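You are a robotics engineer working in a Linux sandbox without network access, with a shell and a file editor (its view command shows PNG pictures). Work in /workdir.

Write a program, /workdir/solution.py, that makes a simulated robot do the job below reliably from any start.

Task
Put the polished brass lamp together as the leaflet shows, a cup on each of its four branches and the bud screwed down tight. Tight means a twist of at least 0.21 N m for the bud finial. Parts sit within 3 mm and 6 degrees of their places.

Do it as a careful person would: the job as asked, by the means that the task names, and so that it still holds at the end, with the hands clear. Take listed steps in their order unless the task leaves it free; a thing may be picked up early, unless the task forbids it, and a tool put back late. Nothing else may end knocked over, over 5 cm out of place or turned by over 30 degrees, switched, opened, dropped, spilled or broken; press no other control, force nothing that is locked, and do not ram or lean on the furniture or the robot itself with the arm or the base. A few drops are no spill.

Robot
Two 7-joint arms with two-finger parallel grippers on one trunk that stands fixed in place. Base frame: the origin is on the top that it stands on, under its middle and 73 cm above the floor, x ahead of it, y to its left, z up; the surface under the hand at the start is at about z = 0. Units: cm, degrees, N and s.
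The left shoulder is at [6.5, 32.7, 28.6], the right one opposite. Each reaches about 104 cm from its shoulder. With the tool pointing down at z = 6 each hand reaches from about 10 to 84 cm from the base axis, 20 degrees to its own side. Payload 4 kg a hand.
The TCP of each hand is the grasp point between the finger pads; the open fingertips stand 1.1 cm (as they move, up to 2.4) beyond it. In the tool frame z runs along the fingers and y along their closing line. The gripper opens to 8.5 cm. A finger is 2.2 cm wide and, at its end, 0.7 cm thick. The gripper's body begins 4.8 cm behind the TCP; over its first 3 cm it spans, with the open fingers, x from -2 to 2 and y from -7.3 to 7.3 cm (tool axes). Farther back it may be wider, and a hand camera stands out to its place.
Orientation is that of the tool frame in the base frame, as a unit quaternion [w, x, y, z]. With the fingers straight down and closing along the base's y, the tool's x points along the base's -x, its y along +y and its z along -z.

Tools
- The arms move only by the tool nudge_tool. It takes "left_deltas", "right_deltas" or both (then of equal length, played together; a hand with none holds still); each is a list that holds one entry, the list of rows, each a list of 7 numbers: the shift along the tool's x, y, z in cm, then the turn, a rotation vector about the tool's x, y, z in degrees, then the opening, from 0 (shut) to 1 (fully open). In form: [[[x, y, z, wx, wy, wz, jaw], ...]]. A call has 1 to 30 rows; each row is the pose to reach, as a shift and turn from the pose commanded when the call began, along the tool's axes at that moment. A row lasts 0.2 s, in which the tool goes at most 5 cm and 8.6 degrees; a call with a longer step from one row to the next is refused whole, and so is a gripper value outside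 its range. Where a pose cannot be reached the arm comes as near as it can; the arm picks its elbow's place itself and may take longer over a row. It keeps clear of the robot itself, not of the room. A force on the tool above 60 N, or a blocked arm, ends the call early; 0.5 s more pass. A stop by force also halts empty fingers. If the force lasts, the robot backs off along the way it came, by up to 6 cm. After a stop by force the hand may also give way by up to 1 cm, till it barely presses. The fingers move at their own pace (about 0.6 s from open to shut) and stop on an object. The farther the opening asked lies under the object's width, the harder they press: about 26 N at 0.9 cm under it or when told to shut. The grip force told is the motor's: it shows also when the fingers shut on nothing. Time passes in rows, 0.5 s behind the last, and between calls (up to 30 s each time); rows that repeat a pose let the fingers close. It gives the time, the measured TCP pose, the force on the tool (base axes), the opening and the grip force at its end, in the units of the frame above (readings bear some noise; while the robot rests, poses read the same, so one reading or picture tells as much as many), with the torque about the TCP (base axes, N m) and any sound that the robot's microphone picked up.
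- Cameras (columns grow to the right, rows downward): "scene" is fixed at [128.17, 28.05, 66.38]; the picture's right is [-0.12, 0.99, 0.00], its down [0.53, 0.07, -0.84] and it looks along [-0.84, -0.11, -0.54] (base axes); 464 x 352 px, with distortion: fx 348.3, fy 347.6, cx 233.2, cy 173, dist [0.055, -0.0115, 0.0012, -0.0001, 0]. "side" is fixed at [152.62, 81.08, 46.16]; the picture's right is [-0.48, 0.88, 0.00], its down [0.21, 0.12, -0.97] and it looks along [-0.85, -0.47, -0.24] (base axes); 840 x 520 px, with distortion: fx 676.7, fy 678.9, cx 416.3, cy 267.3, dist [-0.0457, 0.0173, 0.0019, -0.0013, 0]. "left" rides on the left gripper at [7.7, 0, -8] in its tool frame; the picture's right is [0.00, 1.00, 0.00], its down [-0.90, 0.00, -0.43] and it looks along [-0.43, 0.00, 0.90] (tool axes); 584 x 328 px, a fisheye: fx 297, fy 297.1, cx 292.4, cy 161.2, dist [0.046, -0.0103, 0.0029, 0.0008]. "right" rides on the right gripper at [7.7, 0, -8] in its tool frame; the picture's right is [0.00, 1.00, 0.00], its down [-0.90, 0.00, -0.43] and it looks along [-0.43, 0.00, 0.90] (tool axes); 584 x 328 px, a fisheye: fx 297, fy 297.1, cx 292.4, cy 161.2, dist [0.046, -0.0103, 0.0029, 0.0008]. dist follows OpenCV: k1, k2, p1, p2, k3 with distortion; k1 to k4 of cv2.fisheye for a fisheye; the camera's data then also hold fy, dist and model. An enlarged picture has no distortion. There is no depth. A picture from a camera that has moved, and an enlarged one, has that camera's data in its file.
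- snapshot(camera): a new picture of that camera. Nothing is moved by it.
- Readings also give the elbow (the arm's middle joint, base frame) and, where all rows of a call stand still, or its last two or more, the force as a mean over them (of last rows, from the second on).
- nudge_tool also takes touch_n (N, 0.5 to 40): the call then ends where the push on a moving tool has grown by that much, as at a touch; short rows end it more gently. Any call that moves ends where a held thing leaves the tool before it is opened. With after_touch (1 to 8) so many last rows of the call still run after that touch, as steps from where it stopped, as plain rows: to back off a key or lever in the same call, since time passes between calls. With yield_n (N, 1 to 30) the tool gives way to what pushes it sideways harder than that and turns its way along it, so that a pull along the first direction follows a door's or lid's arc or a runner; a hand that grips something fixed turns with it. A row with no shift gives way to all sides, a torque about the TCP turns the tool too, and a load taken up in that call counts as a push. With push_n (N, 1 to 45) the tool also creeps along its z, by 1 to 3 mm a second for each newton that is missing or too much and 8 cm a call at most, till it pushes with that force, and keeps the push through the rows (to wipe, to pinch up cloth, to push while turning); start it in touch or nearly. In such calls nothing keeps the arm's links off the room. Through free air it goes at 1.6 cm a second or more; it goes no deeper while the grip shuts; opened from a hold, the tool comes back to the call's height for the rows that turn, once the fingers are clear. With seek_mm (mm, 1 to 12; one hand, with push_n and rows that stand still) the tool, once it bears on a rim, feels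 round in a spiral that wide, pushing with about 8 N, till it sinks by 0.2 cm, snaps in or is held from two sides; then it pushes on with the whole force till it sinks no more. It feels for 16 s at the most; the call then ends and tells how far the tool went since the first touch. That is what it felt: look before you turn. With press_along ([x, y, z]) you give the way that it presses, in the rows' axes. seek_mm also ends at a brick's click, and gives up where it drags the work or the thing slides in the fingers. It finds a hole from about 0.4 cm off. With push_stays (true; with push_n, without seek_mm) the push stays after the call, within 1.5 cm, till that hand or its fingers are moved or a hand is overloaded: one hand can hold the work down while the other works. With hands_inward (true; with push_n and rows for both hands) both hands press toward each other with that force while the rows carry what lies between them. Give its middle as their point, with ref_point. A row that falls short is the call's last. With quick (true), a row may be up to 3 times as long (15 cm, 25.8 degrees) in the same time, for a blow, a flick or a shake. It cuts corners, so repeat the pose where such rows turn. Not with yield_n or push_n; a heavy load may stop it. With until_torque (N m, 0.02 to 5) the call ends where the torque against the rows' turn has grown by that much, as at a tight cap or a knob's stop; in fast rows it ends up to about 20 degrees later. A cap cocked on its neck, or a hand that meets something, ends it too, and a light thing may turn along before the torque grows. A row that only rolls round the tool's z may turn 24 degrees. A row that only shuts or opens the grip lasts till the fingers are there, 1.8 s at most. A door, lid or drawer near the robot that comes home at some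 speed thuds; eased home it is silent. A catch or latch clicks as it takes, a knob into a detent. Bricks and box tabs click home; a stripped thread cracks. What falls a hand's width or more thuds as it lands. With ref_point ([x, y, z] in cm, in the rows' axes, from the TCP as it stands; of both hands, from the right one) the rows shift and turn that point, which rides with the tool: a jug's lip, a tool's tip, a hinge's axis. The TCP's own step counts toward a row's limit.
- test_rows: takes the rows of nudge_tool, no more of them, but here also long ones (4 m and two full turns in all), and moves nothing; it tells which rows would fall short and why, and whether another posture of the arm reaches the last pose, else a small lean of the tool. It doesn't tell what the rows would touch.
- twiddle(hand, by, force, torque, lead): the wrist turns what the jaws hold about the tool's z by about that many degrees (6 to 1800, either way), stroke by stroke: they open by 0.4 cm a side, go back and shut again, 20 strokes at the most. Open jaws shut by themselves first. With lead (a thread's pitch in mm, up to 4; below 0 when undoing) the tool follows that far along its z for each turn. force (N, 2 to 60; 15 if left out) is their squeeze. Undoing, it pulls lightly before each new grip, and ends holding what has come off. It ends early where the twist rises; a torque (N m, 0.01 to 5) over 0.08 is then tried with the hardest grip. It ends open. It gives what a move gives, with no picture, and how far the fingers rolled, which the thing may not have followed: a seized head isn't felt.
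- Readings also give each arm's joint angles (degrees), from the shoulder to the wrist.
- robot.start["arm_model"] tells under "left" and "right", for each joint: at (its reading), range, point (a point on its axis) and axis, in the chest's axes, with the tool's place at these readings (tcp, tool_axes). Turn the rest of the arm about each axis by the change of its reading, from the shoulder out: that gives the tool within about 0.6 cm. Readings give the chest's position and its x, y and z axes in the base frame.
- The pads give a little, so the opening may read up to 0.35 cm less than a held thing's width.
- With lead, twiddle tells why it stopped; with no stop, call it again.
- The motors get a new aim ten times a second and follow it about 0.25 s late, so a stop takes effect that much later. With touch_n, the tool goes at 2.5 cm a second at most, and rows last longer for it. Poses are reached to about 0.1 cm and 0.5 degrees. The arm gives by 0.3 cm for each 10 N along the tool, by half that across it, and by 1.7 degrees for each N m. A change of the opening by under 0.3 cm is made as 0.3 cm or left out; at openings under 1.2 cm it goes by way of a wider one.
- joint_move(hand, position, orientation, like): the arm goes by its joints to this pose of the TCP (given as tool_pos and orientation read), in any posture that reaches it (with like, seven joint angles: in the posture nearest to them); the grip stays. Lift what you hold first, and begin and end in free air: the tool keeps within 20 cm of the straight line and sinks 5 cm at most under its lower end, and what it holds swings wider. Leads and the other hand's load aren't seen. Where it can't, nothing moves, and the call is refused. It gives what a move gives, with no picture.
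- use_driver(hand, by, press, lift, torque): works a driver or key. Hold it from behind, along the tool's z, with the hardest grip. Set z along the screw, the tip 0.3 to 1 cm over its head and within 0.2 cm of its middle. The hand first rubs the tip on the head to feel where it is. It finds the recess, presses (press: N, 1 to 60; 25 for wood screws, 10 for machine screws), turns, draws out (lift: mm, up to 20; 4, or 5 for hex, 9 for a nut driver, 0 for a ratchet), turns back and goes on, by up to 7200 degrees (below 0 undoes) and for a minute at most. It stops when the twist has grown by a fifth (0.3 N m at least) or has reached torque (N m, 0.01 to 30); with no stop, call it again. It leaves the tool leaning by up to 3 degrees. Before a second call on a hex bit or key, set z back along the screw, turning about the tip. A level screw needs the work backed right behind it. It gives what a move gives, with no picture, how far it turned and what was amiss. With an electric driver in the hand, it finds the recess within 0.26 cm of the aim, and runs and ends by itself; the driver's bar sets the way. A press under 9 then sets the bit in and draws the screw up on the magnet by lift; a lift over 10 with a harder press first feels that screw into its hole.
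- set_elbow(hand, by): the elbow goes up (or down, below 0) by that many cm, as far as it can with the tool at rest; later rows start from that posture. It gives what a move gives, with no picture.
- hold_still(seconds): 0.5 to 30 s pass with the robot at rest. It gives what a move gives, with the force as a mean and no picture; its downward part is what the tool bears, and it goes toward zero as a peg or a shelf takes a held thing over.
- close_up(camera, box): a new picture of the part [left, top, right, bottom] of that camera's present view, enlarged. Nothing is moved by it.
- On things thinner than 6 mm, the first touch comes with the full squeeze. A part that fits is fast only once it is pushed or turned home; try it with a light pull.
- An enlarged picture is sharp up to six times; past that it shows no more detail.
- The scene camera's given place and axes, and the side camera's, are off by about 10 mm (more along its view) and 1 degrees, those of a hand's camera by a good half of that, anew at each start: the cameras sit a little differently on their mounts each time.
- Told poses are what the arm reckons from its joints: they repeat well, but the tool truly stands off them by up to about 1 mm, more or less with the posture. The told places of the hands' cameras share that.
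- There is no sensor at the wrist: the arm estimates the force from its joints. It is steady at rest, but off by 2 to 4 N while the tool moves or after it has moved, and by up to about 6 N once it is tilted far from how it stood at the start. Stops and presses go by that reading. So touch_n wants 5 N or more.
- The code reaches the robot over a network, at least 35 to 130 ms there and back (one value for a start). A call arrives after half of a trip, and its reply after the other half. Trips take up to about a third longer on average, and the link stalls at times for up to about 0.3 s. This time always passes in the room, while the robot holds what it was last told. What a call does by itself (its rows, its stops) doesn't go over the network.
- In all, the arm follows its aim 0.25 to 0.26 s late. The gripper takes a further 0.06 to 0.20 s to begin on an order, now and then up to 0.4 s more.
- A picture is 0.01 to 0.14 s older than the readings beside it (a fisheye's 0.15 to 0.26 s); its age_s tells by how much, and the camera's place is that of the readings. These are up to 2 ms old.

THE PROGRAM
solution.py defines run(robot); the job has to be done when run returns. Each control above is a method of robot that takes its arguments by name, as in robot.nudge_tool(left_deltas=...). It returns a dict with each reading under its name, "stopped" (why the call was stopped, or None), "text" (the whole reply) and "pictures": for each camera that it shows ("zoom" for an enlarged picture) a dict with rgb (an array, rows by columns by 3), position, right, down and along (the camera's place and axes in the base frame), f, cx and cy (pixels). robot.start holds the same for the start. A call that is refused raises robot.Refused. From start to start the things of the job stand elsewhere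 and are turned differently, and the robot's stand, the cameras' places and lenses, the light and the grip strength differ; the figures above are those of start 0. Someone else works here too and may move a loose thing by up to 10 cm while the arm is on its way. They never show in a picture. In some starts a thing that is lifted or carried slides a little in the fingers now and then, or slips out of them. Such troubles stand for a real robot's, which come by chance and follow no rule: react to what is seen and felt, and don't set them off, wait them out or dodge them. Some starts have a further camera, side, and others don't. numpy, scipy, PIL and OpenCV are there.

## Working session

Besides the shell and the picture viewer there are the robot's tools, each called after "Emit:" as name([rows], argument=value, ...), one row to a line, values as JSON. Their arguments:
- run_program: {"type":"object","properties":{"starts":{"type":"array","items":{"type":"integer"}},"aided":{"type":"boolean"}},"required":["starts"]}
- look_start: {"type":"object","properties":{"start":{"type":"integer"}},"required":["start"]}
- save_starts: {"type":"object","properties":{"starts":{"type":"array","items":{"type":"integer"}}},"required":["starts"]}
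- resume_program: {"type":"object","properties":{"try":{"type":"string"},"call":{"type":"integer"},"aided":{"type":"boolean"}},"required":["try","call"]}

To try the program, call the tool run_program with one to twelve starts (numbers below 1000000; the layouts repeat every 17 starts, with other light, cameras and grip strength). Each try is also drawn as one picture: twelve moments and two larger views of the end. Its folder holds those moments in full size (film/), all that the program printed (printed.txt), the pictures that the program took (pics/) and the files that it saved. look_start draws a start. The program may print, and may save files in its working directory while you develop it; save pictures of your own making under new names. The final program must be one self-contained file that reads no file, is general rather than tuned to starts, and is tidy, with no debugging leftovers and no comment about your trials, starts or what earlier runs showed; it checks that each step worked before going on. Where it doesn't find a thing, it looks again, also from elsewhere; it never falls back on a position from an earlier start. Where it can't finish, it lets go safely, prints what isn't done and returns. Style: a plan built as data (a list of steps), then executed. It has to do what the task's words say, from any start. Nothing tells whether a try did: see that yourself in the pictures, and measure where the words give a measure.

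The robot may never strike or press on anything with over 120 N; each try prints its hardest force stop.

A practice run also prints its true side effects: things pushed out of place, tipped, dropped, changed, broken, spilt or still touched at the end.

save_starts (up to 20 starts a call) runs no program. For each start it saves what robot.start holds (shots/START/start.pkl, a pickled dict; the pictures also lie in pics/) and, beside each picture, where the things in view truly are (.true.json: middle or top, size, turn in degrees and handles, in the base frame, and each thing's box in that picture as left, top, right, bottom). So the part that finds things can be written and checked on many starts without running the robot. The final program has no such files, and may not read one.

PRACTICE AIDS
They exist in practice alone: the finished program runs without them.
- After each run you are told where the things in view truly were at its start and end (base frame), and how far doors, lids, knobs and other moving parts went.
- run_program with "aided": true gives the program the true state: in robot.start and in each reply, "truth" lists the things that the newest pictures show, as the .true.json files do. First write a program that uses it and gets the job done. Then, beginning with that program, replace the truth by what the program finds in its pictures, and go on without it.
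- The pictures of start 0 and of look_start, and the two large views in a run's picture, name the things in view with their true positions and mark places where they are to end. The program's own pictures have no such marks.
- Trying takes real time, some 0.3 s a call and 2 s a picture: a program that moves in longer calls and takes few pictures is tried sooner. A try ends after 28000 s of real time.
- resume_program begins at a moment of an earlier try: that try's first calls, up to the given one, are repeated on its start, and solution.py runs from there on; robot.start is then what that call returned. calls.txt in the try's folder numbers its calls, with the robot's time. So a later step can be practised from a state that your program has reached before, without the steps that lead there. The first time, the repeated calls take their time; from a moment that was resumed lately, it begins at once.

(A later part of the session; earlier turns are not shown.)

Emit:
run_program(starts=[16,8,24,4,3,2,9,13,14])

```text
start 16: the program ran to its end; ended at 1378 s after 657 calls; force stops 0; side effects: none; picture: runs/025_start16/film.png
truly, at the start (base frame, cm): lamp foot middle [17.9, -5.7, 10.1], turned -147.0 degrees; stout lamp stem middle [41.3, -30.5, 2.8], turned 50.0 degrees; branch hub middle [31.0, -24.9, 1.9], turned -91.0 degrees; slim lamp stem middle [17.9, -28.3, 3.3], turned -35.0 degrees; crown dish middle [38.6, -41.0, 2.0], turned -91.0 degrees; lamp branch middle [16.4, 24.9, 1.2], turned -126.0 degrees; lamp branch middle [31.0, 31.1, 2.7], turned 76.0 degrees; lamp branch middle [32.4, 21.0, 2.5], turned 132.0 degrees; lamp branch middle [44.3, 1.0, 0.7], turned 152.0 degrees; wick cup middle [28.8, -34.3, 2.2], turned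 -91.0 degrees; wick cup middle [28.6, -42.3, 2.2], turned -91.0 degrees; wick cup middle [18.9, -36.5, 2.2], turned 152.0 degrees; wick cup middle [17.6, -44.6, 2.2], turned -177.0 degrees; bud finial middle [33.8, -32.4, 2.0], turned 131.0 degrees; brass lamp leaflet middle [61.0, -38.4, 13.3], turned -90.0 degrees; lamp parts board middle [30.3, -33.9, 0.4], turned -91.0 degrees
truly, at the end (base frame, cm): lamp foot middle [17.9, -5.7, 10.1], turned -147.0 degrees; stout lamp stem middle [18.0, -5.7, 7.4], turned 4.0 degrees; branch hub middle [17.9, -5.8, 10.5], turned -150.0 degrees; slim lamp stem middle [17.9, -5.7, 14.1], turned -65.0 degrees; crown dish middle [17.9, -5.7, 17.8], turned -96.0 degrees; lamp branch middle [12.9, -8.7, 12.3], turned -150.0 degrees; lamp branch middle [15.0, -0.8, 12.3], turned 120.0 degrees; lamp branch middle [22.9, -2.8, 12.3], turned 30.0 degrees; lamp branch middle [20.8, -10.8, 12.3], turned -60.0 degrees; wick cup middle [25.9, -1.1, 15.2], turned -44.0 degrees; wick cup middle [9.9, -10.5, 15.2], turned -151.0 degrees; wick cup middle [13.2, 2.2, 15.2], turned 92.0 degrees; wick cup middle [22.7, -13.8, 15.2], turned -117.0 degrees; bud finial middle [17.9, -5.7, 21.6], turned 22.0 degrees

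start 8: the program ran to its end; ended at 1385 s after 719 calls; force stops 0; side effects: none; picture: runs/025_start8/film.png
truly, at the start (base frame, cm): lamp foot middle [32.9, -19.7, 10.1], turned 113.0 degrees; stout lamp stem middle [40.0, -36.0, 2.8], turned -90.0 degrees; branch hub middle [31.0, -36.0, 1.9], turned -90.0 degrees; slim lamp stem middle [23.6, -37.3, 3.3], turned 34.0 degrees; crown dish middle [42.0, -53.6, 2.0], turned 49.0 degrees; lamp branch middle [15.6, 22.3, 1.2], turned 25.0 degrees; lamp branch middle [32.2, 16.8, 2.1], turned -65.0 degrees; lamp branch middle [16.3, 9.5, 1.5], turned 70.0 degrees; lamp branch middle [20.8, 1.3, 3.3], turned 172.0 degrees; wick cup middle [29.4, -43.3, 2.2], turned -87.0 degrees; wick cup middle [29.4, -56.7, 2.2], turned 22.0 degrees; wick cup middle [19.0, -50.0, 2.2], turned 39.0 degrees; wick cup middle [13.7, -34.3, 1.7], turned -113.0 degrees; bud finial middle [43.3, -40.6, 2.0], turned 67.0 degrees; brass lamp leaflet middle [60.2, -49.7, 13.3], turned -92.0 degrees; lamp parts board middle [30.5, -45.0, 0.4], turned -90.0 degrees
truly, at the end (base frame, cm): lamp foot middle [33.0, -19.8, 10.1], turned 113.0 degrees; stout lamp stem middle [33.0, -19.8, 7.4], turned -67.0 degrees; branch hub middle [33.0, -19.8, 10.5], turned -75.0 degrees; slim lamp stem middle [33.0, -19.8, 14.1], turned 35.0 degrees; crown dish middle [33.0, -19.7, 17.8], turned 157.0 degrees; lamp branch middle [34.5, -25.3, 12.3], turned -75.0 degrees; lamp branch middle [38.6, -18.2, 12.3], turned 15.0 degrees; lamp branch middle [27.5, -21.3, 12.3], turned -165.0 degrees; lamp branch middle [31.5, -14.2, 12.3], turned 105.0 degrees; wick cup middle [42.0, -17.3, 15.2], turned -71.0 degrees; wick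 cup middle [30.6, -10.7, 15.2], turned 27.0 degrees; wick cup middle [24.0, -22.3, 15.2], turned 9.0 degrees; wick cup middle [35.5, -28.7, 15.2], turned 176.0 degrees; bud finial middle [33.0, -19.8, 21.6], turned -81.0 degrees

start 24: the program ran to its end; ended at 1460 s after 708 calls; force stops 0; side effects: none; picture: runs/025_start24/film.png
truly, at the start (base frame, cm): lamp foot middle [17.1, -1.1, 10.1], turned 90.0 degrees; stout lamp stem middle [16.2, -14.5, 2.4], turned -122.0 degrees; branch hub middle [32.4, -16.3, 1.9], turned -98.0 degrees; slim lamp stem middle [23.0, -14.9, 3.3], turned -98.0 degrees; crown dish middle [41.0, -35.7, 2.0], turned 93.0 degrees; lamp branch middle [16.0, 35.1, 1.5], turned 94.0 degrees; lamp branch middle [17.6, 19.2, 1.5], turned -105.0 degrees; lamp branch middle [32.8, 17.8, 2.1], turned -63.0 degrees; lamp branch middle [20.0, 51.0, 0.7], turned -55.0 degrees; wick cup middle [31.2, -27.2, 2.2], turned 16.0 degrees; wick cup middle [27.8, -33.3, 2.2], turned -98.0 degrees; wick cup middle [18.1, -23.7, 2.2], turned -33.0 degrees; wick cup middle [16.7, -34.4, 2.2], turned -46.0 degrees; bud finial middle [42.0, -23.6, 2.0], turned 155.0 degrees; brass lamp leaflet middle [59.3, -26.0, 13.3], turned -85.0 degrees; lamp parts board middle [30.6, -25.1, 0.4], turned -98.0 degrees
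truly, at the end (base frame, cm): lamp foot middle [17.1, -1.1, 10.1], turned 90.0 degrees; stout lamp stem middle [17.1, -1.1, 7.4], turned -108.0 degrees; branch hub middle [17.1, -1.1, 10.5], turned -135.0 degrees; slim lamp stem middle [17.1, -1.1, 14.1], turned -68.0 degrees; crown dish middle [17.1, -1.2, 17.8], turned -116.0 degrees; lamp branch middle [13.0, -5.2, 12.3], turned -135.0 degrees; lamp branch middle [13.0, 2.9, 12.3], turned 135.0 degrees; lamp branch middle [21.2, 2.9, 12.3], turned 45.0 degrees; lamp branch middle [21.2, -5.3, 12.3], turned -45.0 degrees; wick cup middle [10.5, 5.4, 15.2], turned -46.0 degrees; wick cup middle [10.4, -7.7, 15.2], turned -144.0 degrees; wick cup middle [23.7, 5.4, 15.2], turned -48.0 degrees; wick cup middle [23.7, -7.8, 15.2], turned -76.0 degrees; bud finial middle [17.1, -1.1, 21.6], turned -72.0 degrees

start 4: the program ran to its end; ended at 1471 s after 724 calls; force stops 0; side effects: none; picture: runs/025_start4/film.png
truly, at the start (base frame, cm): lamp foot middle [28.2, -18.8, 10.1], turned 161.0 degrees; stout lamp stem middle [43.1, -35.8, 2.8], turned 163.0 degrees; branch hub middle [29.8, -34.3, 1.9], turned -43.0 degrees; slim lamp stem middle [16.7, -36.2, 3.3], turned -174.0 degrees; crown dish middle [39.0, -52.0, 2.0], turned -90.0 degrees; lamp branch middle [21.8, 7.9, 1.5], turned -62.0 degrees; lamp branch middle [30.8, 3.8, 2.5], turned 82.0 degrees; lamp branch middle [22.1, 19.9, 1.2], turned -133.0 degrees; lamp branch middle [45.5, -14.7, 0.7], turned -179.0 degrees; wick cup middle [29.0, -45.5, 2.2], turned -90.0 degrees; wick cup middle [29.0, -53.5, 2.2], turned -90.0 degrees; wick cup middle [21.0, -45.5, 2.2], turned -90.0 degrees; wick cup middle [20.1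, -52.5, 2.2], turned -169.0 degrees; bud finial middle [22.2, -38.0, 2.0], turned -104.0 degrees; brass lamp leaflet middle [59.0, -41.7, 13.3], turned -95.0 degrees; lamp parts board middle [30.5, -45.0, 0.4], turned -90.0 degrees
truly, at the end (base frame, cm): lamp foot middle [28.2, -18.7, 10.1], turned 161.0 degrees; stout lamp stem middle [28.2, -18.8, 7.4], turned -167.0 degrees; branch hub middle [28.2, -18.7, 10.5], turned -76.0 degrees; slim lamp stem middle [28.3, -18.8, 14.1], turned -160.0 degrees; crown dish middle [28.2, -18.7, 17.8], turned -24.0 degrees; lamp branch middle [26.8, -13.1, 12.3], turned 104.0 degrees; lamp branch middle [33.8, -17.3, 12.3], turned 14.0 degrees; lamp branch middle [22.6, -20.1, 12.3], turned -166.0 degrees; lamp branch middle [29.6, -24.3, 12.3], turned -76.0 degrees; wick cup middle [26.0, -9.7, 15.2], turned -90.0 degrees; wick cup middle [37.3, -16.4, 15.2], turned -90.0 degrees; wick cup middle [19.2, -20.9, 15.2], turned -122.0 degrees; wick cup middle [30.5, -27.7, 15.2], turned -63.0 degrees; bud finial middle [28.2, -18.7, 21.6], turned 117.0 degrees

start 3: the program ran to its end; ended at 1528 s after 709 calls; force stops 0; side effects: none; picture: runs/025_start3/film.png
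truly, at the start (base frame, cm): lamp foot middle [31.8, 14.2, 10.1], turned -89.0 degrees; stout lamp stem middle [38.2, 37.3, 2.8], turned -111.0 degrees; branch hub middle [43.1, 28.5, 1.9], turned 50.0 degrees; slim lamp stem middle [57.0, 17.8, 3.3], turned 82.0 degrees; crown dish middle [53.6, 45.5, 2.0], turned 138.0 degrees; lamp branch middle [9.8, -20.5, 2.1], turned -143.0 degrees; lamp branch middle [17.0, -22.5, 1.2], turned 7.0 degrees; lamp branch middle [14.1, 4.0, 0.7], turned -38.0 degrees; lamp branch middle [30.2, -10.3, 1.2], turned 25.0 degrees; wick cup middle [54.1, 31.5, 2.2], turned 45.0 degrees; wick cup middle [61.4, 38.7, 2.2], turned -108.0 degrees; wick cup middle [58.7, 25.2, 2.2], turned -172.0 degrees; wick cup middle [65.4, 31.5, 2.2], turned 45.0 degrees; bud finial middle [46.3, 35.7, 3.4], turned 45.0 degrees; brass lamp leaflet middle [33.5, 55.7, 13.3], turned 46.0 degrees; lamp parts board middle [52.7, 32.2, 0.4], turned 45.0 degrees
truly, at the end (base frame, cm): lamp foot middle [31.9, 14.2, 10.1], turned -89.0 degrees; stout lamp stem middle [31.9, 14.2, 7.4], turned -125.0 degrees; branch hub middle [31.8, 14.2, 10.5], turned 75.0 degrees; slim lamp stem middle [31.9, 14.2, 14.1], turned 38.0 degrees; crown dish middle [31.9, 14.2, 17.8], turned 47.0 degrees; lamp branch middle [37.4, 12.7, 12.3], turned -15.0 degrees; lamp branch middle [30.4, 8.6, 12.3], turned -105.0 degrees; lamp branch middle [26.2, 15.7, 12.3], turned 165.0 degrees; lamp branch middle [33.3, 19.8, 12.3], turned 75.0 degrees; wick cup middle [34.3, 23.2, 15.2], turned 34.0 degrees; wick cup middle [40.8, 11.8, 15.2], turned 178.0 degrees; wick cup middle [22.8, 16.5, 15.2], turned 107.0 degrees; wick cup middle [29.5, 5.1, 15.2], turned 32.0 degrees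; bud finial middle [31.9, 14.2, 21.6], turned 24.0 degrees; brass lamp leaflet middle [33.5, 55.7, 13.3], turned 46.0 degrees

start 2: the program ran to its end; ended at 5287 s after 2956 calls; force stops 0; side effects: none; picture: runs/025_start2/film.png
truly, at the start (base frame, cm): lamp foot middle [34.8, 15.2, 10.1], turned -175.0 degrees; stout lamp stem middle [45.3, 39.6, 2.8], turned -85.0 degrees; branch hub middle [47.6, 26.9, 1.9], turned -98.0 degrees; slim lamp stem middle [69.6, 23.5, 1.2], turned -137.0 degrees; crown dish middle [52.1, 47.6, 2.0], turned -76.0 degrees; lamp branch middle [13.8, -23.6, 1.5], turned -161.0 degrees; lamp branch middle [44.8, -1.8, 0.7], turned -136.0 degrees; lamp branch middle [11.3, -3.2, 1.1], turned 86.0 degrees; lamp branch middle [16.9, -17.1, 1.5], turned 77.0 degrees; wick cup middle [54.6, 33.1, 2.2], turned 165.0 degrees; wick cup middle [59.8, 37.1, 2.2], turned 45.0 degrees; wick cup middle [58.1, 15.2, 1.7], turned 103.0 degrees; wick cup middle [63.4, 31.5, 2.2], turned -76.0 degrees; bud finial middle [59.6, 26.4, 2.0], turned -42.0 degrees; brass lamp leaflet middle [36.6, 57.0, 13.3], turned 46.0 degrees; lamp parts board middle [52.7, 32.2, 0.4], turned 45.0 degrees
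truly, at the end (base frame, cm): lamp foot middle [34.7, 15.2, 10.1], turned -175.0 degrees; stout lamp stem middle [34.8, 15.2, 7.4], turned 5.0 degrees; branch hub middle [34.7, 15.2, 10.5], turned -104.0 degrees; slim lamp stem middle [34.7, 15.2, 14.1], turned -142.0 degrees; crown dish middle [34.8, 15.2, 17.8], turned -165.0 degrees; lamp branch middle [40.3, 13.9, 12.3], turned -14.0 degrees; lamp branch middle [29.0, 16.6, 12.3], turned 166.0 degrees; lamp branch middle [33.3, 9.6, 12.3], turned -103.0 degrees; lamp branch middle [36.0, 20.9, 12.3], turned 76.0 degrees; wick cup middle [43.8, 13.1, 15.2], turned 122.0 degrees; wick cup middle [36.9, 24.3, 15.2], turned -13.0 degrees; wick cup middle [32.5, 6.2, 15.2], turned 148.0 degrees; wick cup middle [25.6, 17.4, 15.2], turned -150.0 degrees; bud finial middle [34.7, 15.2, 21.6], turned 57.0 degrees; brass lamp leaflet middle [36.6, 57.0, 13.3], turned 46.0 degrees

start 9: the program ran to its end; ended at 1595 s after 743 calls; force stops 0; side effects: none; picture: runs/025_start9/film.png
truly, at the start (base frame, cm): lamp foot middle [23.6, -0.2, 10.1], turned 71.0 degrees; stout lamp stem middle [42.7, -15.4, 2.8], turned -102.0 degrees; branch hub middle [34.3, -16.8, 1.9], turned 58.0 degrees; slim lamp stem middle [23.3, -20.9, 3.3], turned -149.0 degrees; crown dish middle [42.8, -35.9, 2.0], turned -159.0 degrees; lamp branch middle [16.5, 24.7, 1.2], turned -87.0 degrees; lamp branch middle [18.2, 36.8, 1.2], turned -107.0 degrees; lamp branch middle [32.7, 16.2, 1.3], turned 66.0 degrees; lamp branch middle [29.3, 41.1, 2.7], turned 9.0 degrees; wick cup middle [14.9, -23.4, 1.7], turned -28.0 degrees; wick cup middle [29.4, -34.3, 2.2], turned -90.0 degrees; wick cup middle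 [15.4, -14.5, 1.4], turned 159.0 degrees; wick cup middle [14.1, -31.0, 1.7], turned 154.0 degrees; bud finial middle [43.6, -20.9, 2.0], turned 94.0 degrees; brass lamp leaflet middle [60.2, -26.0, 13.3], turned -92.0 degrees; lamp parts board middle [30.9, -25.8, 0.4], turned -90.0 degrees
truly, at the end (base frame, cm): lamp foot middle [23.6, -0.3, 10.1], turned 71.0 degrees; stout lamp stem middle [23.6, -0.2, 7.4], turned -131.0 degrees; branch hub middle [23.6, -0.3, 10.5], turned 45.0 degrees; slim lamp stem middle [23.6, -0.3, 14.1], turned -165.0 degrees; crown dish middle [23.6, -0.3, 17.8], turned -145.0 degrees; lamp branch middle [19.4, 3.8, 12.3], turned 135.0 degrees; lamp branch middle [27.7, -4.3, 12.3], turned -45.0 degrees; lamp branch middle [19.5, -4.4, 12.3], turned -135.0 degrees; lamp branch middle [27.6, 3.9, 12.3], turned 45.0 degrees; wick cup middle [17.1, -6.9, 15.2], turned 159.0 degrees; wick cup middle [30.1, 6.4, 15.2], turned -28.0 degrees; wick cup middle [17.0, 6.3, 15.2], turned 129.0 degrees; wick cup middle [30.1, -6.8, 15.2], turned -155.0 degrees; bud finial middle [23.6, -0.3, 21.6], turned -84.0 degrees

start 13: the program ran to its end; ended at 1829 s after 906 calls; force stops 0; side effects: none; picture: runs/025_start13/film.png
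truly, at the start (base frame, cm): lamp foot middle [37.2, 5.5, 10.1], turned -126.0 degrees; stout lamp stem middle [34.1, 33.0, 2.8], turned -59.0 degrees; branch hub middle [39.5, 28.0, 1.9], turned 43.0 degrees; slim lamp stem middle [43.9, 22.6, 3.3], turned -35.0 degrees; crown dish middle [45.0, 47.9, 2.0], turned -163.0 degrees; lamp branch middle [-11.5, -6.6, 0.7], turned 38.0 degrees; lamp branch middle [2.7, -22.0, 1.1], turned 28.0 degrees; lamp branch middle [25.6, -4.5, 1.2], turned 179.0 degrees; lamp branch middle [12.7, 2.6, 1.2], turned 28.0 degrees; wick cup middle [47.8, 33.0, 2.2], turned 43.0 degrees; wick cup middle [53.7, 38.4, 2.2], turned 43.0 degrees; wick cup middle [50.2, 24.0, 2.2], turned -135.0 degrees; wick cup middle [61.1, 24.8, 1.7], turned -11.0 degrees; bud finial middle [38.3, 39.1, 2.0], turned 123.0 degrees; lamp parts board middle [46.4, 33.7, 0.4], turned 43.0 degrees; brass lamp leaflet middle [29.5, 56.6, 13.3], turned 45.0 degrees
truly, at the end (base frame, cm): lamp foot middle [37.2, 5.5, 10.1], turned -126.0 degrees; stout lamp stem middle [37.2, 5.6, 7.4], turned -115.0 degrees; branch hub middle [37.1, 5.5, 10.5], turned 60.0 degrees; slim lamp stem middle [37.1, 5.6, 14.1], turned -66.0 degrees; crown dish middle [37.2, 5.6, 17.8], turned 76.0 degrees; lamp branch middle [42.1, 2.6, 12.3], turned -30.0 degrees; lamp branch middle [40.1, 10.5, 12.3], turned 60.0 degrees; lamp branch middle [32.2, 8.5, 12.3], turned 150.0 degrees; lamp branch middle [34.2, 0.6, 12.3], turned -120.0 degrees; wick cup middle [29.1, 10.2, 15.2], turned -31.0 degrees; wick cup middle [32.4, -2.5, 15.2], turned 12.0 degrees; wick cup middle [41.9, 13.6, 15.2], turned -167.0 degrees; wick cup middle [45.2, 0.8, 15.2], turned -116.0 degrees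; bud finial middle [37.2, 5.5, 21.6], turned 26.0 degrees; brass lamp leaflet middle [29.5, 56.6, 13.3], turned 45.0 degrees

start 14: the program ran to its end; ended at 1715 s after 832 calls; force stops 0; side effects: none; picture: runs/025_start14/film.png
truly, at the start (base frame, cm): lamp foot middle [25.1, 12.6, 10.1], turned 17.0 degrees; stout lamp stem middle [34.5, 37.0, 2.8], turned 27.0 degrees; branch hub middle [38.6, 28.9, 1.9], turned 27.0 degrees; slim lamp stem middle [42.9, 23.9, 3.3], turned 106.0 degrees; crown dish middle [49.3, 43.3, 2.0], turned 27.0 degrees; lamp branch middle [-0.9, -15.7, 2.2], turned 71.0 degrees; lamp branch middle [19.2, -12.8, 1.2], turned -8.0 degrees; lamp branch middle [3.2, -20.4, 2.1], turned -116.0 degrees; lamp branch middle [20.4, -8.6, 1.5], turned 20.0 degrees; wick cup middle [46.5, 32.0, 2.2], turned 130.0 degrees; wick cup middle [55.1, 35.1, 2.2], turned 27.0 degrees; wick cup middle [49.0, 25.0, 2.2], turned -160.0 degrees; wick cup middle [59.0, 25.4, 2.2], turned -146.0 degrees; bud finial middle [42.3, 40.4, 2.0], turned 46.0 degrees; brass lamp leaflet middle [28.3, 56.4, 13.3], turned 47.0 degrees; lamp parts board middle [46.9, 32.6, 0.4], turned 27.0 degrees
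truly, at the end (base frame, cm): lamp foot middle [25.1, 12.6, 10.1], turned 17.0 degrees; stout lamp stem middle [25.1, 12.6, 7.4], turned 54.0 degrees; branch hub middle [25.1, 12.6, 10.5], turned 76.0 degrees; slim lamp stem middle [25.1, 12.6, 14.1], turned 92.0 degrees; crown dish middle [25.1, 12.6, 17.8], turned -78.0 degrees; lamp branch middle [23.7, 7.0, 12.3], turned -104.0 degrees; lamp branch middle [19.5, 14.1, 12.3], turned 166.0 degrees; lamp branch middle [30.7, 11.2, 12.3], turned -14.0 degrees; lamp branch middle [26.5, 18.2, 12.3], turned 76.0 degrees; wick cup middle [16.1, 14.9, 15.2], turned -167.0 degrees; wick cup middle [34.2, 10.3, 15.2], turned -18.0 degrees; wick cup middle [27.4, 21.7, 15.2], turned -126.0 degrees; wick cup middle [22.9, 3.5, 15.2], turned -163.0 degrees; bud finial middle [25.1, 12.6, 21.6], turned 4.0 degrees; brass lamp leaflet middle [28.3, 56.4, 13.3], turned 47.0 degrees
```

```bash
cd /workdir; cat > w/tt.sh <<'E'
#!/bin/bash
# tt.sh RUN: troubles only, for each start of a run
for d in /workdir/runs/$1_start*; do echo -n "${d##*start}: "; awk '/^STEP/{s=substr($0,6)} /^TROUBLE/{t=substr($0,9); if(s t==p) n++; else {if(n)printf "x%d ",n+1; n=0; printf "| %s: %s ",s,t}; p=s t} /^PRINT the/{printf "| %s: (%s) ",s,substr($0,7)} /pushed/{printf "| %s: push %s ",s,$2} /REFUSED/{r++} /^(ALL|NOT) DONE|^Traceback|Error/{e=e" "$0} /^real/{z=sprintf("real %d cpu %d MB %d",$2,$4,$6)} END{if(n)printf "x%d ",n+1; print "|| refused",r+0,e,z}' $d/trace.txt | sed 's/ the / /g' | cut -c1-${2:-900}; done
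E
chmod +x w/tt.sh; w/tt.sh 025 1500; for d in runs/02[45]_start*; do echo -n "${d##*start}: "; grep -a twidd $d/trace.txt | sed -E 's/.*torque.: ([0-9.]{4}).*fingers rolled[^0-9-]*([0-9.-]+).*/\1\/\2/' | cut -c1-200| tr '\n' ' '; echo; done | head -5
```

```text
13: | stout stem: push -0.01 | branch 2: branch did not find its way in | branch 2: branch is not where it was | bud: bud has left fingers x2 || refused 5  ALL DONE real 2898 cpu 154 MB 365
14: | branch 3: left arm has no way to its grip x2 | branch 3: branch or lamp has shifted | branch 3: branch has shifted | branch 4: branch has shifted | cup 3: fingers missed cup | cup 3: cup has left fingers || refused 0  ALL DONE real 2762 cpu 223 MB 377
16: || refused 5  ALL DONE real 2253 cpu 117 MB 339
2: | branch 3: branch did not find its way in | branch 3: branch is not where it was | cup 2: cup is not where it was || refused 16  ALL DONE real 7831 cpu 568 MB 394
24: || refused 6  ALL DONE real 2341 cpu 110 MB 342
3: || refused 0  ALL DONE real 2439 cpu 128 MB 391
4: | branch 4: branch is not seen on its seat | cup 4: fingers missed cup || refused 4  ALL DONE real 2388 cpu 115 MB 342
8: | stout stem: push 0.06 || refused 16  ALL DONE real 2268 cpu 102 MB 385
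9: | branch 3: branch has left fingers | cup 2: foot is not where it was || refused 7  ALL DONE real 2582 cpu 121 MB 368
1: 0.30/790.0 0.30/790.0 0.30/586.0 0.30/1.0 0.37/0.0 
10: 0.30/760.0 0.30/720.0 0.30/683.0 0.30/1.0 0.37/0.0 
12: 0.30/1030.0 0.30/780.0 0.30/373.0 0.30/0.0 0.37/0.0 
15: 0.30/1030.0 0.30/890.0 0.30/259.0 0.30/1.0 0.37/0.0 
16: 
```

```bash
cd /workdir && ls && ls w src && wc -l src/*.py && w/tt.sh 025 160
```

```text
pics
runs
shots
solution.py
src
start0
w
src:
a_base.py
b_shapes.py
c_parts.py
d_vision.py
e_room.py
explib.py
f_arm.py
g_hand.py
h_find.py
i_survey.py
j_plan.py
k_skills.py
l_job.py

w:
_all.py
ba.py
ba5.pkl
build.sh
cal11.pkl
cal22.pkl
cal22_old.pkl
dev.py
devtail.py
e1.py
e10.py
e11.py
e12.py
e13.py
e14.py
e2.py
e3.py
e4.py
e5.py
e6.py
e7.py
e8.py
e9.py
ed.py
fk.pkl
m.png
m2.png
mont.py
mount4.pkl
mount4b.pkl
mount4c.pkl
mount8.pkl
o1.txt
o2.txt
p1.py
p2.py
parts0.pkl
parts1.pkl
parts10.pkl
parts13.pkl
parts14.pkl
parts2.pkl
parts3.pkl
parts4.pkl
parts5.pkl
parts7.pkl
parts8.pkl
parts9.pkl
resume.sh
sides0.png
sides1.png
sides2.png
smoke.py
src_ctx5
src_ctx6
src_ctx7
st.py
t1.py
t10.py
t11.py
t12.py
t13.py
t14.py
t15.py
t16.py
t17.py
t18.py
t19.py
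t2.py
t20.py
t21.py
t22.py
t23.py
t24.py
t25.py
t26.py
t27.py
t3.py
t30.py
t31.py
t32.py
t33.py
t34.py
t4.py
t40.py
t41.py
t42.py
t43.py
t44.py
t45.py
t46.py
t47.py
t48.py
t49.py
t5.py
t50.py
t51.py
t52.py
t6.py
t7.py
t8.py
t9.py
tr.sh
tt.sh
    93 src/a_base.py
   183 src/b_shapes.py
    68 src/c_parts.py
   191 src/d_vision.py
   156 src/e_room.py
    78 src/explib.py
   171 src/f_arm.py
   213 src/g_hand.py
   192 src/h_find.py
   190 src/i_survey.py
   284 src/j_plan.py
   332 src/k_skills.py
   223 src/l_job.py
  2374 total
13: | stout stem: push -0.01 | branch 2: branch did not find its way in | branch 2: branch is not where it was | bud: bud has left fingers x2 || refused 5  ALL DONE
14: | branch 3: left arm has no way to its grip x2 | branch 3: branch or lamp has shifted | branch 3: branch has shifted | branch 4: branch has shifted | cup 3: fin
16: || refused 5  ALL DONE real 2253 cpu 117 MB 339
2: | branch 3: branch did not find its way in | branch 3: branch is not where it was | cup 2: cup is not where it was || refused 16  ALL DONE real 7831 cpu 568 MB 
24: || refused 6  ALL DONE real 2341 cpu 110 MB 342
3: || refused 0  ALL DONE real 2439 cpu 128 MB 391
4: | branch 4: branch is not seen on its seat | cup 4: fingers missed cup || refused 4  ALL DONE real 2388 cpu 115 MB 342
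8: | stout stem: push 0.06 || refused 16  ALL DONE real 2268 cpu 102 MB 385
9: | branch 3: branch has left fingers | cup 2: foot is not where it was || refused 7  ALL DONE real 2582 cpu 121 MB 368
```

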